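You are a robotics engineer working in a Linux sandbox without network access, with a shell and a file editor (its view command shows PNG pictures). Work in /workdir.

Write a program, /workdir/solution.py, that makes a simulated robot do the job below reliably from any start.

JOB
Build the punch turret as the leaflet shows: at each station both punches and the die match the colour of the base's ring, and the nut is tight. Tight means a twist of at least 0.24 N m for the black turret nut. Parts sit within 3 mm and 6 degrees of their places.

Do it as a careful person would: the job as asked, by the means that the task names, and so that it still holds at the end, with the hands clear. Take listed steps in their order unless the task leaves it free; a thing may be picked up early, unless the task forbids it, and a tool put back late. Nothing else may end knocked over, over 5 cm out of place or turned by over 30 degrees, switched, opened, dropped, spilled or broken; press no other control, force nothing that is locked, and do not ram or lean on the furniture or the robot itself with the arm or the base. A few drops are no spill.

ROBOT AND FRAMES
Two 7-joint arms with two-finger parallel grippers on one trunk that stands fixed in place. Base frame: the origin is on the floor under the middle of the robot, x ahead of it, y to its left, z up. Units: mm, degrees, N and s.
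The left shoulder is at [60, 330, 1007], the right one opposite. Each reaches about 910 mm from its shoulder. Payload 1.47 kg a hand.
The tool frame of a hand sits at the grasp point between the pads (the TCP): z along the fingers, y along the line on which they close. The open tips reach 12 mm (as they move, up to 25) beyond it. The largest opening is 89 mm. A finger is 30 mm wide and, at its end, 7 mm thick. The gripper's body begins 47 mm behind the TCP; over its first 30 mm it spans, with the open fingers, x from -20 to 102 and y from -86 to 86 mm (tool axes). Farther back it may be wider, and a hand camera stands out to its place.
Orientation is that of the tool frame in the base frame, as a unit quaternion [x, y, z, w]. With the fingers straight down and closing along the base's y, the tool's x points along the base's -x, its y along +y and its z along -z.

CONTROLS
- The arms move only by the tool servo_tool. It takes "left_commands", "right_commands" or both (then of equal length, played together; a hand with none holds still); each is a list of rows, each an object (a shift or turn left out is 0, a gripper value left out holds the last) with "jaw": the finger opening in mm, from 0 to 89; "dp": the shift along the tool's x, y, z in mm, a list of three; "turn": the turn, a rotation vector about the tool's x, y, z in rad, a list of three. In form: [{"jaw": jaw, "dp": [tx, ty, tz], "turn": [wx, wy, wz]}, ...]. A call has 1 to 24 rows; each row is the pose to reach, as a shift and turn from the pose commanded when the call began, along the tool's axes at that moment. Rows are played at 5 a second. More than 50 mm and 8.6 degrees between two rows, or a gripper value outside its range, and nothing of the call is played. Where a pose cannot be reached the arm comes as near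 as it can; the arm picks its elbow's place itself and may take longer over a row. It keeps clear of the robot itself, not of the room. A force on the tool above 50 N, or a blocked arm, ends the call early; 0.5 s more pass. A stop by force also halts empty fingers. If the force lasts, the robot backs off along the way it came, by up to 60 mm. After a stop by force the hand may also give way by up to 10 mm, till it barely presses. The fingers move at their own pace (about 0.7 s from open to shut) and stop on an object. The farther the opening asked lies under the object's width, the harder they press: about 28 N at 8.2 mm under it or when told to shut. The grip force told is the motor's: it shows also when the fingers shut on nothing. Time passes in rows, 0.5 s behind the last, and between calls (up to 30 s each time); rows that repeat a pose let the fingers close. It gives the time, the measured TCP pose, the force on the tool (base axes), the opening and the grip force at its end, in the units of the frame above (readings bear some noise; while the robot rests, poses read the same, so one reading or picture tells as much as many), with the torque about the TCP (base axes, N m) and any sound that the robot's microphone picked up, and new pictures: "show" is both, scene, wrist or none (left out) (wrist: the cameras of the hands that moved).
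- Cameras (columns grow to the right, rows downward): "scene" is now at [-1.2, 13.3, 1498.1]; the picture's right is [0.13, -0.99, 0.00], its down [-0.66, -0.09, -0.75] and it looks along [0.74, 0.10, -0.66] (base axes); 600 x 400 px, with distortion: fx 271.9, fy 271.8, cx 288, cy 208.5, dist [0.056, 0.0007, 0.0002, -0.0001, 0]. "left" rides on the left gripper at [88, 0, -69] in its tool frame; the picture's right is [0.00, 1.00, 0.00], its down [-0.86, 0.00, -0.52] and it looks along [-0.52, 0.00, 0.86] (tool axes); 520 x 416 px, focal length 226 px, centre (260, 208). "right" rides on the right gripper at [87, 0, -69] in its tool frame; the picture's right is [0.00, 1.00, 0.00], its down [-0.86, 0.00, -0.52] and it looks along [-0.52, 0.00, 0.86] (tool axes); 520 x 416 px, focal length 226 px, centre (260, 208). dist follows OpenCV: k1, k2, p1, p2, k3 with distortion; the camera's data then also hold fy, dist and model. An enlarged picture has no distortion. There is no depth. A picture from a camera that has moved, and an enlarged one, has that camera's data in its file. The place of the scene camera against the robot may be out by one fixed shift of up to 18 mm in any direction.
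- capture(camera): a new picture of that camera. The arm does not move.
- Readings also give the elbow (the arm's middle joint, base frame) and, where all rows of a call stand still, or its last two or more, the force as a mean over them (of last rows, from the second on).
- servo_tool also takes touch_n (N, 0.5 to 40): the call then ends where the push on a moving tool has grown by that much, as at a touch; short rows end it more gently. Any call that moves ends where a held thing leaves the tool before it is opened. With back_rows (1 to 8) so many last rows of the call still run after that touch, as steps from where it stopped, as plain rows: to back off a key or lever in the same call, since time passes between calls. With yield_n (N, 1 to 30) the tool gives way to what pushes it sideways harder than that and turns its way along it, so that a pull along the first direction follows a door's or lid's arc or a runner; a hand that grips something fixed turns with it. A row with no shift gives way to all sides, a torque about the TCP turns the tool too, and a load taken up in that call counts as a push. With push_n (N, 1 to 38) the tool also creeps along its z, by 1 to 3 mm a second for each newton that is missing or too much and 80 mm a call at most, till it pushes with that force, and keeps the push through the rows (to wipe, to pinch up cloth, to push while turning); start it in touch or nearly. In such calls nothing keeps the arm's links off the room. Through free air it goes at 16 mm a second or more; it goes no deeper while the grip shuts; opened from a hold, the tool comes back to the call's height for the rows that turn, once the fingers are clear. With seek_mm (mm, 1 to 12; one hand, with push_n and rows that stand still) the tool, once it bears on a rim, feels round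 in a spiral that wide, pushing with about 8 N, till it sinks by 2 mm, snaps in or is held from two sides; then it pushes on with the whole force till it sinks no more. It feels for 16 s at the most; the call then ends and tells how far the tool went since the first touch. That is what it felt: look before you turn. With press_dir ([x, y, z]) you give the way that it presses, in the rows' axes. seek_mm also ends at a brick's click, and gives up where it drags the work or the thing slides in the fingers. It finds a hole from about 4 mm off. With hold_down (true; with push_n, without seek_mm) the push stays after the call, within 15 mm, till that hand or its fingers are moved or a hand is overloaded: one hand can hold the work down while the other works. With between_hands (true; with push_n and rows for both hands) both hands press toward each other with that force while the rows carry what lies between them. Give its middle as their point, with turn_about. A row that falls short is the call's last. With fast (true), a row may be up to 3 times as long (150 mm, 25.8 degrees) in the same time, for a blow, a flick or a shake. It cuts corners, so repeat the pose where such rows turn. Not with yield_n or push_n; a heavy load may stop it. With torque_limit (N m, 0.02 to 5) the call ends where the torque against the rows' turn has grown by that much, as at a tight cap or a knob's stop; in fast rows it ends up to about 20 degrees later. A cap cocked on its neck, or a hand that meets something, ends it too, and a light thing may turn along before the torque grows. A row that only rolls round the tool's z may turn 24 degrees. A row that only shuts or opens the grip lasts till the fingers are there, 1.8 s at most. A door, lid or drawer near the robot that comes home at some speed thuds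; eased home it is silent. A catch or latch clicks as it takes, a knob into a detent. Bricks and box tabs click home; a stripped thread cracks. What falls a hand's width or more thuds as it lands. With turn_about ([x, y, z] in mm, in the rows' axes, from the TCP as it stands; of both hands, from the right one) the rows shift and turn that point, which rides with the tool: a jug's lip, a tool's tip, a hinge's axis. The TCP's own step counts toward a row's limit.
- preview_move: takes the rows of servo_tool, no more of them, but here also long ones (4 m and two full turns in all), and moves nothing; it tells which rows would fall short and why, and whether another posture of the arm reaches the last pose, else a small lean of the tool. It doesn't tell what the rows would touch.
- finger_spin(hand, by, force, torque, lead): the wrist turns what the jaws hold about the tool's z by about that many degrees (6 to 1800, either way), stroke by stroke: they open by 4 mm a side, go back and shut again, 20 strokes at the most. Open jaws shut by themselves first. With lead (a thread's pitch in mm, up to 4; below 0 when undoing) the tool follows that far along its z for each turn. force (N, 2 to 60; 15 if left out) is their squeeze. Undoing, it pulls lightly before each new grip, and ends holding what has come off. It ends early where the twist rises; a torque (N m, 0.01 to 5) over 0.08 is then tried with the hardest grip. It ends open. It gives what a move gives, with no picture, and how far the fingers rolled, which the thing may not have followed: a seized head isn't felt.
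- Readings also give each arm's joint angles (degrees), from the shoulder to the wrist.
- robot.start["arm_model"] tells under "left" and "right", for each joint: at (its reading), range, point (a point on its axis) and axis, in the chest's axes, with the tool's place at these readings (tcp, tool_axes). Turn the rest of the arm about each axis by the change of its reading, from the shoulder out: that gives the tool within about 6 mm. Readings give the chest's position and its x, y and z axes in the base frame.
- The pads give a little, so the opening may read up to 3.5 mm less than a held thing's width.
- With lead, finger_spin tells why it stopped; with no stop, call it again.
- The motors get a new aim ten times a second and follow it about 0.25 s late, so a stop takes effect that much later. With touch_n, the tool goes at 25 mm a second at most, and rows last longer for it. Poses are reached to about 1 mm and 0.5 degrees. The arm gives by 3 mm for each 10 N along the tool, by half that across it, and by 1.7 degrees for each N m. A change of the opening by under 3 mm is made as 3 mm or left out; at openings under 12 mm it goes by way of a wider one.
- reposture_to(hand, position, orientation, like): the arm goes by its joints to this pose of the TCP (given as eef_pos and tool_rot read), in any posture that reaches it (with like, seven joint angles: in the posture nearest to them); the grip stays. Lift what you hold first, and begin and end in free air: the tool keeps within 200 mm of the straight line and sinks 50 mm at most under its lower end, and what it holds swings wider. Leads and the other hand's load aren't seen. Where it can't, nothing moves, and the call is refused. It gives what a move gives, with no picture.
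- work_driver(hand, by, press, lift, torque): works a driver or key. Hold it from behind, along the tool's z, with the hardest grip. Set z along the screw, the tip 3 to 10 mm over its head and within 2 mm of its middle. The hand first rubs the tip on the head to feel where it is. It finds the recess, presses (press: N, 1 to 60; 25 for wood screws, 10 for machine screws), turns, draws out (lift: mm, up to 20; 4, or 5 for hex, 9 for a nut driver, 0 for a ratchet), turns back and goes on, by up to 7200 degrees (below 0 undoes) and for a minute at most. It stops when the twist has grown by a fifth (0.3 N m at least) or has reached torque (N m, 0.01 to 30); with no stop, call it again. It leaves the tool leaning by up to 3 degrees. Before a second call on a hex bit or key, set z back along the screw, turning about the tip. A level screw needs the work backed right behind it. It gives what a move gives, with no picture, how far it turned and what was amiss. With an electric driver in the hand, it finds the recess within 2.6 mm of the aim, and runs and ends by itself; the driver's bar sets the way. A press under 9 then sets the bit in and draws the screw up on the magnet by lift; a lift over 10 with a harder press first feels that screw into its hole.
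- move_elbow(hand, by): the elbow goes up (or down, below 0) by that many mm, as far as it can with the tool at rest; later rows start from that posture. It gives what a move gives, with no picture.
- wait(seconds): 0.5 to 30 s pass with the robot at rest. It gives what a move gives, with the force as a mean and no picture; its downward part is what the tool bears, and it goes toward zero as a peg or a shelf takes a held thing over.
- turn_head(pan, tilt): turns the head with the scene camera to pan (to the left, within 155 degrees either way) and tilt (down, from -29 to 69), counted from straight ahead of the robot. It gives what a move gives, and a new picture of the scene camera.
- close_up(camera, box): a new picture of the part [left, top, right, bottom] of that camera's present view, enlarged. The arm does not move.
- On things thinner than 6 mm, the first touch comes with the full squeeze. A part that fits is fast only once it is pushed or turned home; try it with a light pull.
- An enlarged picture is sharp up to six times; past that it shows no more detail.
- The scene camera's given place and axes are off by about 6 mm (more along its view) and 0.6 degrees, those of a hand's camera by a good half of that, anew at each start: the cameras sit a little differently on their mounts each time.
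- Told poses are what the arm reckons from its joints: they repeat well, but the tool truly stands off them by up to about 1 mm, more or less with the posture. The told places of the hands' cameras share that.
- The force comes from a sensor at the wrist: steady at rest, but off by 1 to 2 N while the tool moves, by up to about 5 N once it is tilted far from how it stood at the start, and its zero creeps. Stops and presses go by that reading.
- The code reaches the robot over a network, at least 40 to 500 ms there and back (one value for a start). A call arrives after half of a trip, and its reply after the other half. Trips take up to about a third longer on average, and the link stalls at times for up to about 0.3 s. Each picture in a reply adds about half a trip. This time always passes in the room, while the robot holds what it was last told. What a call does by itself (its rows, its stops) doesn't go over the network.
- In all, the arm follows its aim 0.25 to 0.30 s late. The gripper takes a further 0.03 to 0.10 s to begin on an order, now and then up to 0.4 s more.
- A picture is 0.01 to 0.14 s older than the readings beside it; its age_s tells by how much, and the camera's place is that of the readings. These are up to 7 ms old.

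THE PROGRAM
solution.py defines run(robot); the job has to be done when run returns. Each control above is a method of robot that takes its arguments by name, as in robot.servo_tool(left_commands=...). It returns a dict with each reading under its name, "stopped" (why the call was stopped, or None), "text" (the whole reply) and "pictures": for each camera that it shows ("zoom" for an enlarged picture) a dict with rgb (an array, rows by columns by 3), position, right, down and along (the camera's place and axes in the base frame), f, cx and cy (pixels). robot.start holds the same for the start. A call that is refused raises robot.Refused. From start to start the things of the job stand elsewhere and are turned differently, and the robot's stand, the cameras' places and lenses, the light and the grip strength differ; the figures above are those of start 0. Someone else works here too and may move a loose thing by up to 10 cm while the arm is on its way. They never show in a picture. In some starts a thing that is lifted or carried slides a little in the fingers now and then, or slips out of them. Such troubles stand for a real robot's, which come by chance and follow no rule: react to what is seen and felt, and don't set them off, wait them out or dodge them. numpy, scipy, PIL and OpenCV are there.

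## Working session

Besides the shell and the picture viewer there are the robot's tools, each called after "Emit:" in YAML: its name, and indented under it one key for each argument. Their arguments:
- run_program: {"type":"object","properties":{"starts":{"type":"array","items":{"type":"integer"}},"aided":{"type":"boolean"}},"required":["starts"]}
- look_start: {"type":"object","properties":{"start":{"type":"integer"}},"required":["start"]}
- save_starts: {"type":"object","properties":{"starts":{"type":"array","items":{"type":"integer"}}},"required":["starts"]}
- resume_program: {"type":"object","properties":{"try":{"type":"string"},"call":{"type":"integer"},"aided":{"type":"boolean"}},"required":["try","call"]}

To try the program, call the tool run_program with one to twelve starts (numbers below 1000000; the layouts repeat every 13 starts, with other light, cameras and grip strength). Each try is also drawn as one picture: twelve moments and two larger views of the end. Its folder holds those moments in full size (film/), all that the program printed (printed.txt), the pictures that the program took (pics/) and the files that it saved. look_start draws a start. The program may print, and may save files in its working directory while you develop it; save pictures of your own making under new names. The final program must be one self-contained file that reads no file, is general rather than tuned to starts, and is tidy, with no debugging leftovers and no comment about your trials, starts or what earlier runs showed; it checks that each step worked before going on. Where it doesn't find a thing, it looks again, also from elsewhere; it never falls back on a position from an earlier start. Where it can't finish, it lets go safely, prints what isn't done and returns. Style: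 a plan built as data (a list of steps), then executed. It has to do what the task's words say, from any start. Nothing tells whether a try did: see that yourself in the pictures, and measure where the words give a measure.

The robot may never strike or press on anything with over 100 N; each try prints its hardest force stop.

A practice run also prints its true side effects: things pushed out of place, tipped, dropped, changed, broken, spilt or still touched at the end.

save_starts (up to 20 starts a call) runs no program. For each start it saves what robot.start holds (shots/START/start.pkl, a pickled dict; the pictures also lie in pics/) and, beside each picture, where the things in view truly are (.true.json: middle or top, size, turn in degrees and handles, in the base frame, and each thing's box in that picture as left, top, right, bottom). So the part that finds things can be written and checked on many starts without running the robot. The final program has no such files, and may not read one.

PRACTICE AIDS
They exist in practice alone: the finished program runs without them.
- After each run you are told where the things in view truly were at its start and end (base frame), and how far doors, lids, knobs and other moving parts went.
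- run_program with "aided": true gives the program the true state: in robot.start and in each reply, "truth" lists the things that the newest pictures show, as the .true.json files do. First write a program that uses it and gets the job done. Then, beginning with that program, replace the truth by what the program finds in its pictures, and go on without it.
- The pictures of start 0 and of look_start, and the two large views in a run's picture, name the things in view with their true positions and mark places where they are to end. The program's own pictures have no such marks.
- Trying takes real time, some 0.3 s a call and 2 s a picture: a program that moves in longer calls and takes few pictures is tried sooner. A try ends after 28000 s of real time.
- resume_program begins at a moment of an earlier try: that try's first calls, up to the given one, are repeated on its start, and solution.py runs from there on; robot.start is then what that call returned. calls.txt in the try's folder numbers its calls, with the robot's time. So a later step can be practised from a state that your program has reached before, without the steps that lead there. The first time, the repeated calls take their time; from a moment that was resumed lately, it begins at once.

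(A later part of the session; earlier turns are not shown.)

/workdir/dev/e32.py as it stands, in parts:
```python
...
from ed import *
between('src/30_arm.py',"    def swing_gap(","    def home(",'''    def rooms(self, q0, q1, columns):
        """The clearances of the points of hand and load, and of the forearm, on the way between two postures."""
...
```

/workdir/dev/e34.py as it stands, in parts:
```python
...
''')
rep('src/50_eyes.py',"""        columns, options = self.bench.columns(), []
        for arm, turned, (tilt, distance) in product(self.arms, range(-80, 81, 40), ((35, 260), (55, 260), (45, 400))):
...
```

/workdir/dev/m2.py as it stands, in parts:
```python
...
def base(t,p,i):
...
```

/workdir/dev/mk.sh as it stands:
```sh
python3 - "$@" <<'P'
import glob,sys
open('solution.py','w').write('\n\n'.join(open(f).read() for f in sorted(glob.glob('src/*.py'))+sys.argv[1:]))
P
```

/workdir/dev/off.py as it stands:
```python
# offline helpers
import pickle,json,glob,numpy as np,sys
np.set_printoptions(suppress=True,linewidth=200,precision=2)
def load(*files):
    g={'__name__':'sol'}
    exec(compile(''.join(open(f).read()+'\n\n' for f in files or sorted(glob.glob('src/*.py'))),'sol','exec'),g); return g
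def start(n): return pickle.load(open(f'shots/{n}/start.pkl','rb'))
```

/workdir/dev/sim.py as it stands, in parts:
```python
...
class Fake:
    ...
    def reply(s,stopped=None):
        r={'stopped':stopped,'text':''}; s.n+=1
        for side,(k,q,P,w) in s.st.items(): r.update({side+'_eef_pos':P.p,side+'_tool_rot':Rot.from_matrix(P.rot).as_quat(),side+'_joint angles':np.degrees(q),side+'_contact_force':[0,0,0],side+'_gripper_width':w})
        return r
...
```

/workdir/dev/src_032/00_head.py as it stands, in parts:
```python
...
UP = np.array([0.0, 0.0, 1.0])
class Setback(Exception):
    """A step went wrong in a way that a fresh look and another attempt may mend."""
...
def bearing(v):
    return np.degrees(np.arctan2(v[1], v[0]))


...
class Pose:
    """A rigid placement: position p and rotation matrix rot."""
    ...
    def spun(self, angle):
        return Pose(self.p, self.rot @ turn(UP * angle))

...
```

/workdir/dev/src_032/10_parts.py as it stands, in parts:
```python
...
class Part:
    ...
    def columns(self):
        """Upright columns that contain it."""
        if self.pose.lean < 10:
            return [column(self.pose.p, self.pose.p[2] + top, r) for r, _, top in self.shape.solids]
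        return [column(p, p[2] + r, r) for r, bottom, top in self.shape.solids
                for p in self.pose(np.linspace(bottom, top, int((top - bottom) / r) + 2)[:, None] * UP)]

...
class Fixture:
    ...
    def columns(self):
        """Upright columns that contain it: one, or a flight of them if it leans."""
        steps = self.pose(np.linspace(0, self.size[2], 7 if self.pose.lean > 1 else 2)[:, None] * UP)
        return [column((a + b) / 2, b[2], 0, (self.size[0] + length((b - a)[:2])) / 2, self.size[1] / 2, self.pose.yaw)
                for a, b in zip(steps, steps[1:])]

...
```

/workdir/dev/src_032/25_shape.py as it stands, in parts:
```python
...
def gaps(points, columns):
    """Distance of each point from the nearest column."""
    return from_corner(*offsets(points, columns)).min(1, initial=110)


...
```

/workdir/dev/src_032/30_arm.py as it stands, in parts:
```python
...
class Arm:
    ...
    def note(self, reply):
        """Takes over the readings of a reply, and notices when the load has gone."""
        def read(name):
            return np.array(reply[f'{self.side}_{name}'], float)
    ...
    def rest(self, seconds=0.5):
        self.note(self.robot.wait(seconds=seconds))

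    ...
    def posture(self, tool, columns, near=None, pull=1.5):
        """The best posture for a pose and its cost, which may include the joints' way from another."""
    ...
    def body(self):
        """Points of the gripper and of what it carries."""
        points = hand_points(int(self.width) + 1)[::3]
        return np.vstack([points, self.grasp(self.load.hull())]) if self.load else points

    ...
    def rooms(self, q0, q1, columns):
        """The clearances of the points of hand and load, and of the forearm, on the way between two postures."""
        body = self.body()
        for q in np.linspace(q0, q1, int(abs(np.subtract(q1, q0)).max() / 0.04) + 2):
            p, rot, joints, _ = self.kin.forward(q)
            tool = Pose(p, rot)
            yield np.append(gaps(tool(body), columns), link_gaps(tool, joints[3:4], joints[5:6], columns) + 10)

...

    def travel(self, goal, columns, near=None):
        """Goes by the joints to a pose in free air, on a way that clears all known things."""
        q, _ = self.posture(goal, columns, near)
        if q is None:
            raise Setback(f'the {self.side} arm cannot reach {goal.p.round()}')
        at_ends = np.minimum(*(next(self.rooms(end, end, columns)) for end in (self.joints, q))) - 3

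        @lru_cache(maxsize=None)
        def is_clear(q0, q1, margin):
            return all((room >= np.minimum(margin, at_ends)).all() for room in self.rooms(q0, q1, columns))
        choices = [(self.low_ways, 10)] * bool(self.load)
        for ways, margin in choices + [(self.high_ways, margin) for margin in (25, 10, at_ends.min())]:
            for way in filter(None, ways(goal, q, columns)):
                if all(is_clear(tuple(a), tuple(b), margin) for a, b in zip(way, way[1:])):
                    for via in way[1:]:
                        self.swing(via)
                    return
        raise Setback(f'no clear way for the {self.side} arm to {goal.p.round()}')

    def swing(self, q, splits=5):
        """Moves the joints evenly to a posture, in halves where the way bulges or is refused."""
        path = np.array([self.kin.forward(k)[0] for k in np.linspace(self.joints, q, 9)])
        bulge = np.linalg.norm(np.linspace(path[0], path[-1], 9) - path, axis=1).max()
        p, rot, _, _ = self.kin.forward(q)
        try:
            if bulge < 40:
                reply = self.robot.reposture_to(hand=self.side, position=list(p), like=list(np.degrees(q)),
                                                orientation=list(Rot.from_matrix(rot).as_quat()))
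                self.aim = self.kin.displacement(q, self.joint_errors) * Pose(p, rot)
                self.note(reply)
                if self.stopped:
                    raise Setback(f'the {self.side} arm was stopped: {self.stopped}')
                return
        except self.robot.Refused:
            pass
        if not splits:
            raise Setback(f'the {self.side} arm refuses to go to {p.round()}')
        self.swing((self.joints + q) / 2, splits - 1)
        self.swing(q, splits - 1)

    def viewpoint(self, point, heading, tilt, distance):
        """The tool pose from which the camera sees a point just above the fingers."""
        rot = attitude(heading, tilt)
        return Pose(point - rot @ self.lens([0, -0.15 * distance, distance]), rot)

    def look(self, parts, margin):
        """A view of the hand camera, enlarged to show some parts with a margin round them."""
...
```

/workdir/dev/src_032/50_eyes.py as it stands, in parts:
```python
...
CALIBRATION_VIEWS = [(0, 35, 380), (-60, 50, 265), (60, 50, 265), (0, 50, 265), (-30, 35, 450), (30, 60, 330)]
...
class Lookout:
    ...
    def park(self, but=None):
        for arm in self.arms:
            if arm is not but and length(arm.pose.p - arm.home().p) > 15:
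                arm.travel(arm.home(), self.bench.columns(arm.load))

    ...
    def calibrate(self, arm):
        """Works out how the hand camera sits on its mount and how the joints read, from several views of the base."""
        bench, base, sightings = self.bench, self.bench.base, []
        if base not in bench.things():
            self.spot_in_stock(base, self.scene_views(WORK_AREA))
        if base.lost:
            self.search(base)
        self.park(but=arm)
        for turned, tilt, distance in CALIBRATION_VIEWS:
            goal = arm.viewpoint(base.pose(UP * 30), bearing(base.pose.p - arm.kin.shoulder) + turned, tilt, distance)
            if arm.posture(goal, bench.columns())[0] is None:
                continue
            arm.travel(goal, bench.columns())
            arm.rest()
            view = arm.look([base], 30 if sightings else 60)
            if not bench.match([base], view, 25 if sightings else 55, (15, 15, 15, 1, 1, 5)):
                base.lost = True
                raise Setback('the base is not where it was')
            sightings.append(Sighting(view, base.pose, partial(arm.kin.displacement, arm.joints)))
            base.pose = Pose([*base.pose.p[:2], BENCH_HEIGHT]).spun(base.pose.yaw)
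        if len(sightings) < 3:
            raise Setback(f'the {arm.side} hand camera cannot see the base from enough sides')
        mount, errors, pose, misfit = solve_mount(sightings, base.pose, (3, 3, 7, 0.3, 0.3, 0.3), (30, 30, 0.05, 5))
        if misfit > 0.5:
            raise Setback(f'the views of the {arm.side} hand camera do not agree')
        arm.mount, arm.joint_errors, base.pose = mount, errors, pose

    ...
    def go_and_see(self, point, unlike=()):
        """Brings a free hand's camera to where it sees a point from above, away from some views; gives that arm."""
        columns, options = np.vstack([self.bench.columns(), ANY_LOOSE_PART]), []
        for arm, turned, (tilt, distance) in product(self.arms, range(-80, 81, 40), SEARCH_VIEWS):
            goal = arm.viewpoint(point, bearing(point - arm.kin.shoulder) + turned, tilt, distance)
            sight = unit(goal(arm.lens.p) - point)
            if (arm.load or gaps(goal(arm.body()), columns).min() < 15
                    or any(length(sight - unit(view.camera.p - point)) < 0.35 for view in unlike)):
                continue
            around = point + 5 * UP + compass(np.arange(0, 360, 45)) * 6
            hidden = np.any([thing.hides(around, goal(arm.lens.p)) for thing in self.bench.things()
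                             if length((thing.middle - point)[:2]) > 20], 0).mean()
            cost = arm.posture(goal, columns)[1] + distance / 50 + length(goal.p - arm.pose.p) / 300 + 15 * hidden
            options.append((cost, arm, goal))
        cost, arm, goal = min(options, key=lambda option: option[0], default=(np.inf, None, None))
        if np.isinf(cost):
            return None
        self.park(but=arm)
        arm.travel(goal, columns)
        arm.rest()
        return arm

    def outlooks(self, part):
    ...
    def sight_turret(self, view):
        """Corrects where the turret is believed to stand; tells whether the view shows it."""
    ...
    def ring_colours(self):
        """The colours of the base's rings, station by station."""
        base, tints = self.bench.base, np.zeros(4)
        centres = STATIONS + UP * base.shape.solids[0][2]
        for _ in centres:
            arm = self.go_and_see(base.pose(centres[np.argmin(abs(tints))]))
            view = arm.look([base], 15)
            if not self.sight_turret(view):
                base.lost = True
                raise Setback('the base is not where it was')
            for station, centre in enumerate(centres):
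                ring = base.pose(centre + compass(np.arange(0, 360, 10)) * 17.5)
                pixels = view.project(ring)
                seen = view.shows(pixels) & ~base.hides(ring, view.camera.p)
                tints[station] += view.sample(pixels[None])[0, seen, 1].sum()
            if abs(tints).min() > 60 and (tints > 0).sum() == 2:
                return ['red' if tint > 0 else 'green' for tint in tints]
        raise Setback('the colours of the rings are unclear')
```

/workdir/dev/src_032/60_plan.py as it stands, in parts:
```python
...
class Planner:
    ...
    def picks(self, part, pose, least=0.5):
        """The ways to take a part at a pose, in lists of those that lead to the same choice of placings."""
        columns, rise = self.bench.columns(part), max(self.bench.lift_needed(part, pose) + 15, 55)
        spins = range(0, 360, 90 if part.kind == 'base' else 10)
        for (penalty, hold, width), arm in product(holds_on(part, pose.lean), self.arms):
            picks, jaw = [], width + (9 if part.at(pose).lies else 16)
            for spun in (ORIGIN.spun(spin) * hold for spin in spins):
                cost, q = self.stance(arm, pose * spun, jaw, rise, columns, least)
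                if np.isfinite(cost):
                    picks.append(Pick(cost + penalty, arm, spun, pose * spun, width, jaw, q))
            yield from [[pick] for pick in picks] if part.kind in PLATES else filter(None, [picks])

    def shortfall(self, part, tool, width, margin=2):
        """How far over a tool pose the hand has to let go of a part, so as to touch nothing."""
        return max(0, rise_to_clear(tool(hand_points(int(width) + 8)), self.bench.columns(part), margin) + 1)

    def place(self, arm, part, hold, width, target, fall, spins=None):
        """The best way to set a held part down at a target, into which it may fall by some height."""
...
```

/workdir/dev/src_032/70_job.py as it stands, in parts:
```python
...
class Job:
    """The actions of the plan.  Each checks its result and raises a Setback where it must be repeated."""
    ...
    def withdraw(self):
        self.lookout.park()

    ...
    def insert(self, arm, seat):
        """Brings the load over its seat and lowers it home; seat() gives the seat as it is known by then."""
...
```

```bash
cd /workdir; cat dev/sim.py; tail -20 runs/032_start62/moves.txt | cut -c1-260; cat src/40_bench.py
```

```text
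# kinematic dry run with perfect perception
import sys; sys.path.insert(0,'dev')
from vis import *
import time,types
class Refused(Exception): pass
class Fake:
    Refused=Refused
    def __init__(s,n):
        s.start=start(n); s.st={}; s.width=0; s.n=0; s.warn=[]; s.zs=[]
        for side in('left','right'):
            k=Kinematics(s.start,side); q=np.radians(s.start[side+'_joint angles']); p,R,_,_=k.forward(q); s.st[side]=[k,q,Pose(p,R),88.8]
    def reply(s,stopped=None):
        r={'stopped':stopped,'text':''}; s.n+=1
        for side,(k,q,P,w) in s.st.items(): r.update({side+'_eef_pos':P.p,side+'_tool_rot':Rot.from_matrix(P.rot).as_quat(),side+'_joint angles':np.degrees(q),side+'_contact_force':[0,0,0],side+'_gripper_width':w})
        return r
    def wait(s,seconds): return s.reply()
    def finger_spin(s,**k): s.job.bench.plate('nut').pose.p[2]=1096; return s.reply('torque')
    def reposture_to(s,hand,position,like,orientation):
        s.st[hand][1]=np.radians(like); s.st[hand][2]=Pose(position,Rot.from_quat(orientation).as_matrix()); s.sw+=1; s.job.arms[hand=='right'].load and s.zs.append(int(position[2]-890)); return s.reply()
    def servo_tool(s,**k):
        side='left' if 'left_commands' in k else 'right'; S=s.st[side]; P0=S[2]
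        for r in k[side+'_commands']:
            if 'jaw' in r: S[3]=r['jaw'] or s.width
            if 'dp' in r:
                S[2]=P0*Pose(r['dp'],turn(np.degrees(r['turn']))); q=S[1].copy()
                for it in range(30):
                    p,Rm,pts,ax=S[0].forward(q); e=np.r_[(S[2].p-p)/200,np.radians(turn_of(S[2].rot@Rm.T))]; J=np.vstack([np.cross(ax,p-pts).T/200,ax.T]); q=np.clip(q+J.T@np.linalg.solve(J@J.T+1e-3*np.eye(6),e),S[0].low,S[0].high)
                    if length(e)<1e-3: break
                if length(e)>.005: s.warn.append('unreachable')
                if length(q-S[1])>.7: s.warn.append(f'jump {length(q-S[1]):.1f}')
                S[1]=q
        return s.reply()
def setup(n):
    R=Fake(n); R.sw=0; job=Job(R); R.job=job; B=job.bench; L=job.lookout
    T={}
    for f in glob.glob(f'shots/{n}/pics/*.true.json'):
        for t in json.load(open(f))['things']: T[tuple(t['centre'])]=t
    T=conv(T.values()); tb=[q for q in T if q.kind=='die table'][0]
    for k,d in(('guide',[170,0,0]),('spacer',[305,-40,0])):
        if not any(q.kind==k for q in T): T.append(Part(k,None,Pose(tb.pose(d),tb.pose.rot)))
    sp=[q for q in T if q.kind=='spacer'][0]; T.append(Part('nut',None,Pose(sp.pose([0,80,0]))))
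    for p in B.parts:
        q=[q for q in T if (q.kind,q.colour)==(p.kind,p.colour)]
        if not q: print('missing',p); return None,None
        T.remove(q[0]); p.pose=Pose([*q[0].pose.p[:2],890+HANDLING[p.kind].stock],q[0].pose.rot)
    S=R.start; B.lay_out_fixtures(View(S['pictures']['scene'],ORIGIN)); job.colours=['red','green','red','green']
    for a in job.arms: a.look=lambda *b,a=a,**k:types.SimpleNamespace(camera=a.pose*a.lens); a.note(R.reply()); a.aim=a.pose
    B.match=lambda *a,**k:True
    L.side_view=lambda:(L.park(),types.SimpleNamespace(camera=Pose([0,0,1500])))[1]
    def search(p): p.lost=False; p.pose=R.rest or p.pose
    L.search=search; R.rest=None; sa=job.set_aside
    def set_aside(arm,rest=None): sa(arm,rest); R.rest=rest; R.info.append('relay')
    job.set_aside=set_aside; g=job.grip
    def grip(part,pick): R.width=pick.width; R.info.append(f'{pick.arm.side[0]} t{(part.pose*pick.hold).inverse().lean-180:.0f} h{bearing((part.pose*pick.hold).axis):.0f} c{pick.cost:.1f}'); return g(part,pick)
    job.grip=grip; sl=job.seat_load
    def seat_load(arm,h,drop,entry,again): R.info.append(f'h{bearing(arm.pose.axis):.0f} d{drop:.0f}'); return sl(arm,h,drop,entry,again)
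    job.seat_load=seat_load
    def lower(arm,h): arm.shift(UP*(h+(3 if not HANDLING[arm.load.kind].fall else 0)-arm.load.pose.p[2])); return 0
    job.lower=lower
    return R,job
def dry(R,job,steps,show=True):
    for st in steps:
        if st.action in(Job.calibrate,Job.survey,Job.read_rings): continue
        R.info=[]; R.warn=[]; R.zs=[]; R.sw=0; t=time.time(); ok=attempt(job,st.action,*st.arguments)
        if show or not ok or R.warn or 'relay' in R.info or len(R.zs)>1 and max(R.zs[:-1])>R.zs[-1]+45 and 'table' not in st.title and 'guide' not in st.title: print(f'{st.title[-28:]:28}','' if ok else 'FAIL',R.info,set(R.warn) or '',R.sw,R.zs,f'{time.time()-t:.0f}s')
        if not ok: return False
    return True
if __name__=='__main__':
    for n in map(int,sys.argv[2:]):
        R,job=setup(n)
        if R: job.withdraw(); print('start',n,job.bench.base.pose.p,job.bench.base.pose.yaw); dry(R,job,PLAN,sys.argv[1]=='v')
#9 right dt6.6 way65 off2 [-23. -33.  -2. 118.   3.  70. -10.] -> [ 45. -17. -38. 106.   2.  60.  -5.] got [ 42. -16. -36. 106.   2.  60.  -5.] at [ 567. -282. 1175.] None | 
#10 right dt2.4 way56 off14 [ 42. -16. -36. 106.   2.  60.  -5.] -> [112.   0. -74.  95.   0.  50.   0.] got [ 98.   0. -60.  95.   0.  50.   0.] at [ 535.   44. 1190.] None | 
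#13 right dt2.7 way30 off3 [ 98.   0. -60.  95.   0.  50.   0.] -> [ 75.  11. -44.  66.  11.  72.  -5.] got [ 72.  11. -41.  65.  10.  72.  -4.] at [ 535.   44. 1300.] None | 
#14 right dt1.8 way45 off0 [ 72.  11. -41.  65.  10.  72.  -4.] -> [ 44.  18.   3.  66. -10.  84.  10.] got [ 44.  17.   4.  66. -11.  84.  10.] at [ 499.   74. 1164.] None | 
#15 right dt1.9 way43 off1 [ 44.  17.   4.  66. -11.  84.  10.] -> [ 16.  25.  48.  67. -31.  97.  24.] got [ 16.  24.  46.  67. -30.  96.  24.] at [ 476.   54. 1127.] None | 
#16 right dt1.8 way42 off4 [ 16.  24.  46.  67. -30.  96.  24.] -> [-12.  31.  92.  67. -51. 109.  38.] got [-13.  28.  88.  68. -47. 107.  36.] at [ 476.  -11. 1202.] None | 
#17 right dt2.0 way49 off1 [-13.  28.  88.  68. -47. 107.  36.] -> [-41.  38. 137.  68. -72. 122.  53.] got [-41.  38. 137.  68. -71. 121.  52.] at [ 460. -165. 1357.] None | 
#18 right dt1.7 way30 off5 [-41.  38. 137.  68. -71. 121.  52.] -> [-10.  49. 111.  71. -89. 117.  79.] got [-12.  45. 107.  71. -84. 114.  78.] at [ 548.  -33. 1216.] None | 
#19 right dt1.6 way33 off5 [-12.  45. 107.  71. -84. 114.  78.] -> [  20.   59.   86.   74. -107.  114.  105.] got [  21.   56.   81.   74. -102.  111.  106.] at [ 508.  150. 1047.] None | 
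#24 right dt2.0 way6 off2 [  24.   53.   80.   68. -101.  112.  101.] -> [ 24.  47.  81.  66. -98. 114.  98.] got [ 24.  46.  79.  66. -96. 113.  98.] at [ 494.  135. 1142.] None | 
#25 right dt2.1 way50 off1 [ 24.  46.  79.  66. -96. 113.  98.] -> [  2.   9.  44.  87. -47.  94.  50.] got [  1.   9.  45.  87. -46.  94.  50.] at [ 540. -131. 1153.] None | 
#26 right dt2.7 way49 off0 [  1.   9.  45.  87. -46.  94.  50.] -> [-21. -28.   8. 107.   3.  76.   2.] got [-21. -28.   9. 107.   3.  76.   2.] at [ 460. -396. 1237.] None | 
#27 right dt2.0 way12 off2 [-21. -28.   9. 107.   3.  76.   2.] -> [-24. -33.  -1. 118.   4.  71. -10.] got [-22. -33.  -2. 118.   3.  70.  -9.] at [ 420. -480. 1197.] None | 
#33 right dt5.9 way33 off1 [-22. -33.  -2. 118.   3.  70.  -9.] -> [ 12. -12.  -1. 101.   1.  61.  -5.] got [ 11. -12.  -1. 101.   2.  62.  -4.] at [ 570. -233. 1213.] None | 
#34 right dt2.4 way33 off1 [ 11. -12.  -1. 101.   2.  62.  -4.] -> [46.  9. -1. 84.  0. 52.  0.] got [44.  8.  0. 84. -0. 52.  0.] at [ 519.  124. 1190.] None | 
#39 right dt1.2 way14 off2 [44. 11.  1. 73. -0. 60.  0.] -> [45.  6. -1. 87.  0. 51.  0.] got [44.  6.  1. 87. -0. 51.  0.] at [ 517.  112. 1189.] None | 
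#44 right dt1.1 way10 off2 [43.  9.  1. 77. -0. 59.  0.] -> [45.  6. -1. 87.  0. 51.  0.] got [43.  6.  1. 87. -0. 51.  0.] at [ 516.  112. 1189.] None | 
#49 right dt1.3 way10 off3 [43.  9.  1. 77. -0. 59.  0.] -> [45.  6. -1. 87.  0. 51.  0.] got [42.  6.  2. 87. -0. 51.  0.] at [ 516.  112. 1189.] None | 
#54 right dt1.7 way33 off0 [42.  9.  2. 77. -0. 60.  0.] -> [  9. -12.   1.  97.   2.  65.  -5.] got [  9. -12.   0.  97.   2.  65.  -5.] at [ 564. -236. 1234.] None | 
#55 right dt1.6 way32 off1 [  9. -12.   0.  97.   2.  65.  -5.] -> [-24. -33.  -1. 118.   4.  71. -10.] got [-23. -33.  -2. 118.   4.  70. -10.] at [ 420. -480. 1197.] None | 
# Shares of a part's edges that a view shows.  The base's rings are plain to see, and two of them also fit
# in the wrong place; the die table's bare, chamfered edges are faint.
FAINT_MATCH, GOOD_MATCH, CLEAR_MATCH = 0.35, 0.46, 0.9
GOOD_MATCH_OF = {'base': 0.65, 'die table': 0.38}

LEAFLET_LEAN = 23
LOOSE_PART_TOP = BENCH_HEIGHT + 105
ANY_LOOSE_PART = column((BENCH_EDGE + 250, 0), LOOSE_PART_TOP, 400)
BOARD_SLOTS = {'die table': [(-135, 0)], 'guide': [(35, 0)], 'spacer': [(170, -40)], 'nut': [(170, 40)]}
RACK_SLOTS = {kind: [(x, y) for y in (-93, -31, 31, 93)]
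              for kind, x in (('die', -75), ('lower punch', 0), ('upper punch', 85))}

# Expected errors of a pose: three shifts and three turns.
ON_LEVEL = (4, 4, 0.7, 0.2, 0.2, 5)
ON_AXIS = (0.7, 0.7, 4, 0.5, 0.5, 1)
STANDING = (4, 4, 4, 0.7, 0.7, 5)
IN_HAND = (4, 4, 4, 0.8, 0.8, 5)
HANGING = (4, 4, 4, 0.15, 0.15, 5)
SLIPPED = (4, 4, 4, 3, 3, 5)
TUMBLED = (5, 5, 5, 6, 6, 8)


def grid(xs, ys, pitch):
    return [np.array([x, y, 0.0]) for x, y in product(*(range(low, high + 1, pitch) for low, high in (xs, ys)))]


def most_central(views, point):
    return min(views, key=lambda view: abs(view.project(point) / view.size - 0.5).max())


class Bench:
    """What is believed to stand on the bench, and the means to check that in pictures."""

    def __init__(self):
        self.parts = [Part(kind, colour) for kind, colour in KIT]
        self.fixtures, self.leaflet = [], None
        self.base = self.parts[0]

    def things(self, *skip):
        return [thing for thing in self.parts + self.fixtures if thing.pose and not thing.lost and thing not in skip]

    def columns(self, *skip):
        """Everything that the arms must keep clear of; what is not yet found is covered by one broad column."""
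        columns = [column((BENCH_EDGE + 1000, 0), BENCH_HEIGHT, 0, 1000, 2000), column((0, 0), 1600, 170)]
        if self.turret()[0] not in self.things():
            columns.append(column((BENCH_EDGE + 250, 0), BENCH_HEIGHT + self.base.height + 6, 280))
        elif not self.fixtures:
            columns.append(ANY_LOOSE_PART)
        return np.array(columns + [each for thing in self.things(*skip) for each in thing.columns()])

    def plate(self, kind):
        return next(part for part in self.parts if part.kind == kind)

    def built(self):
        return [part for part in self.parts if part.fitted or part is self.base]

    def turret(self):
        """The uppermost plate of the turret, followed by the parts that sit fast in it."""
        plate = [part for part in self.built() if part.kind in PLATES][-1]
        return [plate] + [part for part in self.parts if part.fitted and part.kind in ('die', 'upper punch')
                          and HANDLING[part.kind].plate == plate.kind]

    def carry_along(self, moved, before):
        """Applies the change of the first of some moved parts to the rest of the turret."""
        change = moved[0].pose * before.inverse()
        for part in self.built():
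            if part not in moved:
                part.pose = change * part.pose

    def seat(self, kind, station):
        """Where a part of some kind belongs."""
        plate = self.plate(HANDLING[kind].plate).pose
        spot = plate(UP * HANDLING[kind].seat + (0 if station is None else STATIONS[station]))
        return Pose(spot).spun(plate.yaw)

    def level(self, spot, *skip):
        """The point of the highest broad surface over a spot."""
        columns = self.columns(self.leaflet, *skip)
        broad = columns[(columns[:, 3:6].max(1) > 30) & (columns[:, 2] < BENCH_HEIGHT + 200)]
        point = np.array([*spot[:2], BENCH_HEIGHT])
        return point + UP * max(0, rise_to_clear(point[None], broad, 0))

    def rest_on_level(self, part):
        """Sets a part that seems nearly to stand on end, or to rest on the surface under it, exactly so."""
        if abs(wrap(part.pose.lean, 180)) < 4:
            upright = Pose(part.middle - UP * part.height / 2).spun(part.pose.yaw)
            part.pose = upright if part.pose.lean < 90 else part.reversed(upright)
        points = part.pose(part.hull())
        lowest = points[np.argmin(points[:, 2])]
        sunk = self.level(lowest, part)[2] - lowest[2]
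        part.pose = part.pose.shifted(UP * (sunk if part.lies and abs(sunk) < 3 else max(0, BENCH_HEIGHT - lowest[2])))

    def lift_needed(self, part, pose):
        """How far a part at a pose must rise to come free of the hole or post that it may be in or on."""
        return max(0, rise_to_clear(pose(part.hull()), self.columns(part), 1))

    def match(self, parts, view, reach, slack, slips=()):
        """Moves some parts as one body to where a view shows them; tells whether it shows them near there.

        The slips are changes of their pose to start from as well; one is believed only if it fits much better.
        """
        others = self.things(*parts)
        taken = [part for part in others if part.colour and part.colour == parts[0].colour and not part.fitted]

        def best_of(changes, slack):
            starts = []
            for change in changes:
                copies = [part.at(change * part.pose) for part in parts]
                score, shift = view.best_shift(copies, others, reach, taken)
                starts.append((score, [copy.at(copy.pose.shifted(shift)) for copy in copies]))
            return max(((align(copies, [view], others, slack, 2.5), copies)
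                        for _, copies in sorted(starts, key=lambda start: -start[0])[:8]), key=lambda trial: trial[0])
        fit, moved = best_of([ORIGIN], slack)
        if slips and fit.share < CLEAR_MATCH:
            slipped = best_of(slips, SLIPPED)
            if slipped[0].evidence > fit.evidence + 12:
                fit, moved = slipped
        shown = fit.share >= GOOD_MATCH_OF.get(parts[0].kind, GOOD_MATCH)
        for part, copy in zip(parts, moved) if shown else ():
            part.pose = copy.pose
        return shown

    def hunt(self, part, views, spots, poses, reach, holder=None):
        """Tries some poses round each spot; gives the likeliest poses of a part with their fits, best first."""
        others, roof = self.things(part), self.turret()[0].kind
        taken = [other for other in others if other.kind in HANDLING and not {part.kind, other.kind} & set(PLATES)
                 and not (other.fitted and HANDLING[other.kind].plate != roof)]
        alike = [other for other in taken if part.colour in (None, other.colour)]

        def screen(guess):
            return [Fixture(holder, Pose([*guess.pose.p[:2], BENCH_HEIGHT]))] if holder else []
        guesses = []
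        for spot in spots:
            view = most_central(views, spot)
            for pose in poses:
                guess = part.at(pose.shifted(spot))
                score, shift = view.best_shift([guess], screen(guess), reach, alike)
                guesses.append((score, view, part.at(guess.pose.shifted(shift))))
        found, tried = [], []
        for _, view, guess in sorted(guesses, key=lambda guess: -guess[0])[:300]:
            points = guess.pose(guess.hull())
            hidden = np.any([other.hides(points, view.camera.p) for other in others] + [points[:, 2] < 0], 0)
            if hidden.mean() < 0.75 and sum(length(guess.middle - middle) < 20 for middle in tried) < 6:
                tried.append(guess.middle)
                slack = TUMBLED if 10 < guess.pose.lean < 170 else ON_LEVEL if holder else STANDING
                fit = align([guess], [view], screen(guess) or others, slack, 4)
                if fit.share > FAINT_MATCH and all(length(guess.middle - other.middle) > other.radius + 5
                                                   for other in taken):
                    found.append((fit, guess.pose))
            if len(tried) == 18:
                break
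        return sorted(found, key=lambda find: -find[0].evidence)

    def holder_pose(self, slots):
        """Where a holder must stand for most of the parts to be in its slots."""
        found = [(np.array(slots[part.kind]), part.pose.p[:2]) for part in self.things() if part.kind in slots]
        if len(found) < 2:
            raise Setback('the board or the rack is not in view')

        def misfit(x):
            spin = turn(UP * x[2])[:2, :2]
            return np.concatenate([min(places @ spin.T + x[:2] - p, key=length) for places, p in found])
        start = np.mean([p - places.mean(0) for places, p in found], 0)
        x, y, yaw = least_squares(misfit, [*start, 0], loss='cauchy', f_scale=3).x
        return Pose([x, y, BENCH_HEIGHT]).spun(yaw)

    def lay_out_fixtures(self, view):
        """Infers the board and the rack from where the parts stand, and finds the leaflet behind them in a view."""
        board, rack = self.holder_pose(BOARD_SLOTS), self.holder_pose(RACK_SLOTS)
        self.fixtures = [Fixture('board', board), Fixture('rack plate', rack), Fixture('lower block', rack),
                         Fixture('upper block', rack * Pose([RACK_SLOTS['upper punch'][0][0], 0, 0]))]
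        trials = []
        for x, yaw in product(rack.p[0] + np.arange(190, 400, 40), np.arange(-12, 13, 2)):
            leaflet = Fixture('leaflet', Pose([x, 0, BENCH_HEIGHT], turn(UP * yaw) @ turn([0, LEAFLET_LEAN, 0])))
            score, shift = view.best_shift([leaflet], [], 80)
            trials.append((score, leaflet.at(leaflet.pose.shifted(shift))))
        best = [leaflet for _, leaflet in sorted(trials, key=lambda trial: -trial[0])[:10]]
        self.leaflet = max(best, key=lambda leaflet: align([leaflet], [view], [], (20, 20, 1, 0.2, 1, 3), 8))
        self.fixtures.append(self.leaflet)
```

```bash
cd /workdir; sh dev/mk.sh; cat dev/vis.py | head -30; cat > dev/c30.py <<'E'
import sys; sys.path.insert(0,'dev')
from sim import *
R=Fake(10); R.sw=0; job=Job(R); R.job=job; B=job.bench
B.base.pose=Pose([591+7,189,890]).spun(2); B.base.lost=False
arm=job.arms[1]
for a in job.arms: a.note(R.reply()); a.aim=a.pose
job.withdraw()
for turned,tilt,distance in CALIBRATION_VIEWS:
    goal=arm.viewpoint(B.base.pose(UP*30),bearing(B.base.pose.p-arm.kin.shoulder)+turned,tilt,distance)
    q,c=arm.posture(goal,B.columns())
    print(turned,tilt,distance,goal.p.round(),None if q is None else np.degrees(q).round(),c, gaps(goal(arm.body()),B.columns()).min())
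    if q is None: continue
    try: arm.travel(goal,B.columns())
    except Setback as e: print(e)
E
python3 dev/c30.py
```

```text
import sys; sys.path.insert(0,'dev')
from off import *
import cv2
G=load(); globals().update(G)
NAMES={'turret base':'base','silver die table':'die table','blue punch guide':'guide','brass turret spacer':'spacer'}
def conv(T):
    out=[]
    for t in T or []:
        n=t['name']; k,c=(NAMES[n],None) if n in NAMES else ('nut',None) if 'nut' in n else (n.split(' ',1)[1],n.split()[0])
        if k in('base','die table','guide','spacer','nut','die','lower punch','upper punch'):
            p=Part(k,c,None); p.pose=Pose(np.array(t['centre'])-UP*p.height/2,turn(UP*(t['yaw']+90))); p.t=t; out.append(p)
    return out
def pic(e):
    p,R=e['told']; return dict(rgb=e['pic']['rgb'],position=p,right=R[:,0],down=R[:,1],along=R[:,2],f=e['f'],cx=e['middle'][0]+.5,cy=e['middle'][1]+.5)
def view(e,mount,point,fine=0.28):
    d=(np.array(point)-e['told'][0])@e['told'][1][:,2]; v=View(pic(e),mount,max(1,fine*e['f']/d),Pose(*e['tool']),e['width']); v.rgb=e['pic']['rgb']; return v
def draw(v,parts,others,text='',W=520,H=416):
    im=cv2.resize(v.rgb[...,::-1],(W,H)).copy(); s=W/v.size[0]
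    m=cv2.resize(v.free,(W,H),interpolation=cv2.INTER_NEAREST); cs,_=cv2.findContours(m,cv2.RETR_LIST,cv2.CHAIN_APPROX_SIMPLE); cv2.drawContours(im,cs,-1,(255,0,255),1)
    P,pl,w,f=v.measure(parts,others,.9)
    if len(P):
        miss=(pl*(P-v.camera.p)).sum(1); g=max(.3,.6*v.pixel_size(parts[0].middle))
        for u,ok in zip((v.project(P)+.5)*s-.5,(f>.5)&(abs(miss)<1.5*g)): cv2.circle(im,(int(u[0]*8),int(u[1]*8)),10,(0,255,255) if ok else (255,60,0),-1,cv2.LINE_AA,3)
    cv2.putText(im,text,(4,14),0,.5,(0,0,0),3); cv2.putText(im,text,(4,14),0,.5,(255,255,255),1); return im
def sheet(ims,cols,sc=.7,out='dev/a.png'):
    ims=[cv2.resize(i,None,fx=sc,fy=sc,interpolation=cv2.INTER_AREA) for i in ims]
    while len(ims)%cols: ims.append(np.zeros_like(ims[0]))
    cv2.imwrite(out,np.vstack([np.hstack(ims[i:i+cols]) for i in range(0,len(ims),cols)]))
def kind(e): return e['parts'][e['idx']][0] if e['idx'] is not None else None
def calib(L,side):
0 35 380 [ 515.  111. 1189.] [47.  6. -3. 88.  0. 51.  0.] 0.023996255402485813 110.0
-60 50 265 [ 477.  225. 1047.] [-146.  -71.  -83.   62. -128.  119.   95.] 4.874480808116118 33.21814
no clear way for the right arm to [ 477.  225. 1047.]
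60 50 265 [ 627.   66. 1047.] [ 20.  38.   1.  64.  51.  77. -95.] 1.1920628972898921 33.21814
0 50 265 [ 506.  103. 1047.] [ 48.   3.  -4. 125.   0.   2.   0.] 0.8991329542603159 33.21814
-30 35 450 [ 472.  160. 1258.] [ 23.  35.  75.  50. -69.  96.  55.] 3.8150384023512274 110.0
30 60 330 [ 545.   11. 1075.] [  15.   23.   -4.   91. -109.  -56.   80.] 0.6751615751729437 61.754883
```

```bash
cd /workdir; cat dev/ed.py; cat > /tmp/e.py <<'E'
import sys; sys.path.insert(0,'dev')
from ed import *
f='src/30_arm.py'
s=open(f).read()
a=s.index("    def travel(self, goal, columns, near=None):"); b=s.index("    def swing(self, q, splits=5):")
s=s[:a]+'''    def way_to(self, goal, q, columns):
        """The postures that lead to the given one for a pose, clear of all known things, or None."""
        at_ends = np.minimum(*(next(self.rooms(end, end, columns)) for end in (self.joints, q))) - 3

        @lru_cache(maxsize=None)
        def is_clear(q0, q1, margin):
            return all((room >= np.minimum(margin, at_ends)).all() for room in self.rooms(q0, q1, columns))
        choices = [(self.low_ways, 10)] * bool(self.load)
        for ways, margin in choices + [(self.high_ways, margin) for margin in (25, 10, at_ends.min())]:
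            for way in filter(None, ways(goal, q, columns)):
                if all(is_clear(tuple(a), tuple(b), margin) for a, b in zip(way, way[1:])):
                    return way[1:]
        return None

    def gets_to(self, goal, columns, near=None):
        """Goes by the joints to a pose in free air, in the best posture or else the nearest; tells whether it can."""
        for q, _ in (self.posture(goal, columns, near), self.posture(goal, columns, self.joints, 6)):
            way = q is not None and self.way_to(goal, q, columns)
            if way:
                for via in way:
                    self.swing(via)
                return True
        return False

    def travel(self, goal, columns, near=None):
        if not self.gets_to(goal, columns, near):
            raise Setback(f'the {self.side} arm has no clear way to {goal.p.round()}')

'''+s[b:]
open(f,'w').write(s)
f='src/50_eyes.py'
s=open(f).read()
def r(a,b):
    global s
    assert s.count(a)==1,a
    s=s.replace(a,b)
r('''            if arm.posture(goal, bench.columns())[0] is None:
                continue
            arm.travel(goal, bench.columns())
''','''            if not arm.gets_to(goal, bench.columns()):
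                continue
''')
r('''            options.append((cost, arm, goal))
        cost, arm, goal = min(options, key=lambda option: option[0], default=(np.inf, None, None))
        if np.isinf(cost):
            return None
        self.park(but=arm)
        arm.travel(goal, columns)
        arm.rest()
        return arm
''','''            if np.isfinite(cost):
                options.append((cost, arm, goal))
        for _, arm, goal in sorted(options, key=lambda option: option[0])[:4]:
            self.park(but=arm)
            if arm.gets_to(goal, columns):
                arm.rest()
                return arm
        return None
''')
r('''            view = arm.look([base], 15)
            if not self.sight_turret(view):
''','''            view = arm and arm.look([base], 15)
            if not (view and self.sight_turret(view)):
''')
open(f,'w').write(s)
E
python3 /tmp/e.py; sh dev/mk.sh; awk 'length>120' src/*.py; python3 dev/c30.py; cat dev/spy.py
```

```text
def rep(f,a,b):
    s=open(f).read(); assert s.count(a)==1,(f,a,s.count(a)); open(f,'w').write(s.replace(a,b))
def between(f,a,b,new):
    s=open(f).read(); i=s.index(a); j=s.index(b,i) if b else len(s); open(f,'w').write(s[:i]+new+s[j:])
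0 35 380 [ 515.  111. 1189.] [47.  6. -3. 88.  0. 51.  0.] 0.023996255402485813 110.0
-60 50 265 [ 477.  225. 1047.] [-146.  -71.  -83.   62. -128.  119.   95.] 4.874480808116118 33.21814
60 50 265 [ 627.   66. 1047.] [ 20.  38.   1.  64.  51.  77. -95.] 1.1920628972898921 33.21814
0 50 265 [ 506.  103. 1047.] [ 48.   3.  -4. 125.   0.   2.   0.] 0.8991329542603159 33.21814
-30 35 450 [ 472.  160. 1258.] [ 23.  35.  75.  50. -69.  96.  55.] 3.8150384023512274 110.0
30 60 330 [ 545.   11. 1075.] [  15.   23.   -4.   91. -109.  -56.   80.] 0.6751615751729437 61.754883
# development wrapper: logs, overlays, state for resuming
import pickle,time,traceback,base64,zlib
STATE=None
STOP=99
NAMES={'turret base':'base','silver die table':'die table','blue punch guide':'guide','brass turret spacer':'spacer'}
LOGF=[]; MOVES=[]; IMS=[]; FAILS=[]; SPY=None
def say(*a): LOGF.append(' '.join(str(x) for x in a))
def true_parts(T):
    for t in T or []:
        n=t['name']; k,c=(NAMES[n],None) if n in NAMES else ('nut',None) if 'nut' in n else (n.split(' ',1)[-1],n.split()[0])
        yield k,c,t
def err(part):
    C=[t for k,c,t in true_parts(SPY.truth) if (k,c)==(part.kind,part.colour)]
    if not C: return ''
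    t=min(C,key=lambda t:length(t['centre']-part.middle))
    return f"err{(part.middle-t['centre']).round(1)} tilt{t['tilt']}"+(f" dyaw{wrap(part.pose.yaw-t['yaw'],90):.1f}" if part.kind in PLATES else '')
class Spy:
    def __init__(s,r): s.r=r; s.start=r.start; s.Refused=r.Refused; s.n=0; s.t=0; s.q={}; s.truth=None
    def __getattr__(s,n):
        def f(**k):
            s.n+=1
            try: r=getattr(s.r,n)(**k)
            except s.Refused as e: s.n-=1; say('   refused',n,str(e)[:80],np.round(s.q.get(k.get('hand'),0)),np.round(k.get('like',0))); raise
            if n=='reposture_to':
                q=np.array(r[k['hand']+'_joint angles']); q0=s.q.get(k['hand'],q)
                MOVES.append(f"#{s.n} {k['hand']} dt{r['time']-s.t:.1f} way{abs(q-q0).max():.0f} off{abs(q-k['like']).max():.0f} {np.round(q0)} -> {np.round(k['like'])} got {np.round(q)} at {np.round(k['position'])} {r['stopped']} | "+' '.join(l for l in r['text'].split('head pan')[-1].split('\n')[1:] if not l.startswith('truth'))[:200])
                if abs(q-k['like']).max()>12: say('   OFF',MOVES[-1])
            for h in('left','right'):
                if h+'_joint angles' in r: s.q[h]=np.array(r[h+'_joint angles'])
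            s.t=r.get('time',s.t)
            if 'truth' in r and n in('capture','close_up'): s.truth=r['truth']
            side=k.get('hand') or ('left' if 'left_commands' in k else 'right'); extra=r['text'].split('head pan')[-1].split('\n')[1:] if n in('finger_spin','servo_tool') else []
            extra=[l for l in extra if l.strip() and not l.startswith(('truth','picture','pics'))]
            if r.get('stopped') or n=='finger_spin' or 'seek_mm' in k or 'sound' in r['text']: say(f'   #{s.n} {n}',np.round(r[side+'_eef_pos'],1),'F',r[side+'_contact_force'],'w',r[side+'_gripper_width'],(r['stopped'] or '')[:70],' | '.join(extra)[:260] if n=='finger_spin' or 'seek_mm' in k or 'sound' in r['text'] else '')
            return r
        return f
_vi=View.__init__
def vi(s,picture,mount,reduce=1.0,tool=None,jaw=0): _vi(s,picture,mount,reduce,tool,jaw); s.raw=(picture,reduce,tool,jaw); s.told0=s.told; s.no=SPY.n if SPY else 0
View.__init__=vi
def overlay(v,parts,others,text):
    W,H=390,312; rgb=v.raw[0]['rgb']; s=W/v.size[0]; im=np.zeros((H,W,3),np.uint8); r=cv2.resize(rgb[...,::-1],(W,int(W*rgb.shape[0]/rgb.shape[1])),interpolation=cv2.INTER_AREA)[:H]; im[:len(r)]=r
    P,pl,w,f=v.measure(parts,others,.9)
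    if len(P):
        miss=(pl*(P-v.camera.p)).sum(1); g=max(.3,.5*v.pixel_size(parts[0].middle))
        for u,ok in zip((v.project(P)+.5)*s-.5,(f>.5)&(abs(miss)<1.5*g)): cv2.circle(im,(int(u[0]*8),int(u[1]*8)),7,(0,255,255) if ok else (255,60,0),-1,cv2.LINE_AA,3)
    cv2.putText(im,text,(4,14),0,.45,(0,0,0),3); cv2.putText(im,text,(4,14),0,.45,(255,255,255),1); IMS.append(cv2.imencode('.jpg',im)[1])
def small(pic): return dict(pic,rgb=cv2.imencode('.jpg',pic['rgb'],[1,95,cv2.IMWRITE_JPEG_SAMPLING_FACTOR,cv2.IMWRITE_JPEG_SAMPLING_FACTOR_444])[1])
def plain(parts): return [(p.kind,p.colour,p.pose and p.pose.p,p.pose and p.pose.rot,p.fitted,p.lost) for p in parts]
def keep(tag,views,bench,parts,extra=None): FAILS.append(dict(tag=tag,no=len(IMS)-1,views=[(small(v.raw[0]),v.raw[1],v.raw[2] and (v.raw[2].p,v.raw[2].rot),v.raw[3],(lambda m:(m.p,m.rot))(v.told0.inverse()*v.camera)) for v in views],parts=plain(bench.parts),fixtures=plain(bench.fixtures),idx=[bench.parts.index(p) if p in bench.parts else None for p in parts],own=plain(parts),truth=SPY.truth,extra=extra))
_align=align; LAST=[]
def align(parts,views,others,slack,window): sc=_align(parts,views,others,slack,window); LAST.append((sc,parts,others)); del LAST[:-40]; return sc
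_match=Bench.match
def match(s,parts,view,*a,**k):
    p0=parts[0].pose; own=plain(parts); LAST.clear(); ok=_match(s,parts,view,*a,**k); i=max(range(len(LAST)),key=lambda i:LAST[i][0].evidence+(0 if i else 12)); sc,cp,oth=LAST[i]; c=cp[0]
    say(f'  [{len(IMS)}] #{view.no} {c} {sc.share:.2f}/{sc.evidence:.0f}'+(f' alt{i}(vs{LAST[0][0].evidence:.0f})' if i else ''),'' if ok else 'NO','d',(c.pose.p-p0.p).round(1),f'lean{c.pose.lean:.1f}',f'yaw{c.pose.yaw:.1f}' if c.kind in PLATES else '',err(c)); overlay(view,cp,oth,f'{len(IMS)} {c} {sc.share:.2f}')
    if len(FAILS)<700: keep('match',[view],s,parts,(own,[x for x in a[:2]],ok,tuple(sc),plain(cp)))
    return ok
Bench.match=match
_hunt=Bench.hunt
def hunt(s,part,views,spots,poses,reach,holder=None):
    F=_hunt(s,part,views,spots,poses,reach,holder)
    if not holder:
        say(f'  [{len(IMS)}] hunt #{SPY.n} {part}',[(round(float(a.share),2),int(a.evidence),np.int32(part.at(b).middle.round()).tolist(),round(b.lean)) for a,b in F[:2]],[(np.int32(t['centre']).tolist(),t['tilt']) for k,c,t in true_parts(SPY.truth) if (k,c)==(part.kind,part.colour)])
        g=part.at(F[0][1] if F else part.pose); overlay(most_central(views,g.middle),[g],s.things(part),f'{len(IMS)} hunt {part}')
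        if len(FAILS)<700: keep('hunt',views,s,[part],(spots,reach))
    elif not F or F[0][0].share<.6: say('  weak stock',part,F and F[0][0])
    return F
Bench.hunt=hunt
def wrapm(cls,name,after):
    f=getattr(cls,name)
    def g(s,*a,**k): r=f(s,*a,**k); after(s,r,*a,**k); return r
    setattr(cls,name,g)
wrapm(Lookout,'calibrate',lambda s,r,arm:say('  mount',arm.mount.p.round(1),turn_of(arm.mount.rot).round(2),err(s.bench.base),np.degrees(arm.joint_errors).round(2)))
wrapm(Job,'grip',lambda s,r,part,pick:say(f'  grip {r.side} w{r.width} h{bearing(r.pose.axis):.0f} c{pick.cost:.1f}',np.degrees(r.joints).round().astype(int)))
wrapm(Job,'seat_load',lambda s,r,arm,h,drop,entry,again:say(f'  seated {r} over {arm.load.pose.p[2]-h:.1f} drop {drop:.1f} h{bearing(arm.pose.axis):.0f}'))
wrapm(Lookout,'confirm',lambda s,r,part,g:say('  confirm',r,*((part.middle.round(),f'lean{part.pose.lean:.0f} dir{bearing(part.pose.axis):.0f}',err(part)) if r else ())))
wrapm(Planner,'shove',lambda s,r,part:say('  shove',r and (r.arm.side,round(r.cost,1),r.tool.p.round(),r.tool.axis.round(2),r.stroke.round())))
wrapm(Planner,'relay',lambda s,r,part,picks,seat:say('  relay',len(picks),r and (r[1].p.round(),r[1].axis.round(2))))
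wrapm(Lookout,'survey',lambda s,r:say('  fixtures',[(f.kind,f.pose.p[:2].round().tolist(),round(float(f.pose.yaw),1)) for f in s.bench.fixtures if 'block' not in f.kind]))
wrapm(Job,'lift',lambda s,r,arm:None)
DROPS=(); GO_ON=False; PENDING=[None]; RNG=np.random.default_rng(0); SEED=0
_swing=Arm.swing
def swing(s,q,splits=5):
    if s.load and PENDING[0] is not None and s.load.kind!='base':
        d=length(s.kin.forward(q)[0]-s.pose.p)
        if d<PENDING[0]+20: PENDING[0]=max(0,PENDING[0]-d)
        else:
            f=PENDING[0]/d; PENDING[0]=None; goal=s.kin.forward(q)[0]
            if f*d>15: _swing(s,s.joints+(q-s.joints)*f)
            u=s.aim.rot.T@(goal-s.pose.p); u=unit(u)*min(45,length(u)); say('  INJECT at',s.load.pose.p.round(),(s.aim.rot@u).round()); s.aim=s.aim*Pose(u)
            s.servo([{'dp':list(u*.1),'jaw':s.width+6},{'dp':list(u*.5)},{'dp':list(u*.9)},{'dp':list(u)}]); s.set_jaw(0); s.set_jaw(0)
    _swing(s,q,splits)
Arm.swing=swing
def attempt(job,action,*arguments):
    try: action(job,*arguments); return True
    except (Setback,job.robot.Refused) as e: say(f'SETBACK #{SPY.n} t{SPY.t:.0f}',e); print('Setback',e); return False
def dump(job): return dict(parts=plain(job.bench.parts),fix=plain(job.bench.fixtures),colours=job.colours,mounts=[(m.p,m.rot) for m in [a.mount for a in job.arms]+[job.lookout.mount]],n=SPY.n)
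def restore(job,d):
    for p,(k,c,P,R,f,l) in zip(job.bench.parts,d['parts']): p.pose=None if P is None else Pose(P,R); p.fitted,p.lost=f,l
    job.bench.fixtures=[Fixture(k,Pose(P,R)) for k,c,P,R,f,l in d['fix']]; job.bench.leaflet=(job.bench.fixtures or [None])[-1]; job.colours=d['colours']; pass
    job.arms[0].mount,job.arms[1].mount,job.lookout.mount=[Pose(*m) for m in d['mounts']]
ATTEMPTS=5
def hook(job,number): pass
def run(robot):
    global SPY,RNG,DROPS
    RNG=np.random.default_rng(SEED+int(abs(robot.start['left_eef_pos'][0])*10))
    if isinstance(DROPS,int): DROPS=sorted(RNG.choice([5,6,7,8,9,10,11,12,13,14,15,16,18,19,20,21],DROPS,replace=False).tolist()); print('drops',DROPS)
    np.set_printoptions(suppress=True,linewidth=200); SPY=robot=Spy(robot); first=0; states={}; t0=time.time()
    if STATE:
        first,d=pickle.loads(zlib.decompress(base64.b64decode(STATE))); SPY.n=d['n']; robot.start['pictures']={s:robot.capture(camera=s)['pictures'][s] for s in('left','right')}
        if 'left_eef_pos' not in robot.start: robot.start.update({k:v for k,v in robot.wait(seconds=.5).items() if k!='pictures'})
    job=Job(robot)
    if STATE: restore(job,d)
    try:
        for number,step in list(enumerate(PLAN))[first:STOP]:
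            states[number]=dump(job); say(f'== {number} {step.title} #{SPY.n} t{SPY.t:.0f} real{time.time()-t0:.0f}'); hook(job,number)
            PENDING[0]=RNG.random()**1.3*330 if number in DROPS else None; open('log.txt','w').write('\n'.join(LOGF)+'\n')
            if not carry_out(job,step):
                print('NOT DONE',step.title); attempt(job,Job.let_go)
                if not (GO_ON and len(step.arguments)>1): break
                job.current.fitted=job.current.lost=True
        else: print('built')
    except Exception as e: say(traceback.format_exc()); print('CRASH',repr(e))
    finally:
        states['end']=states[min(STOP,len(PLAN))]=dump(job); open('log.txt','w').write('\n'.join(LOGF)+'\n'); open('moves.txt','w').write('\n'.join(MOVES)+'\n'); pickle.dump(IMS,open('ims.pkl','wb')); pickle.dump(FAILS,open('fails.pkl','wb')); pickle.dump(states,open('states.pkl','wb'))
```

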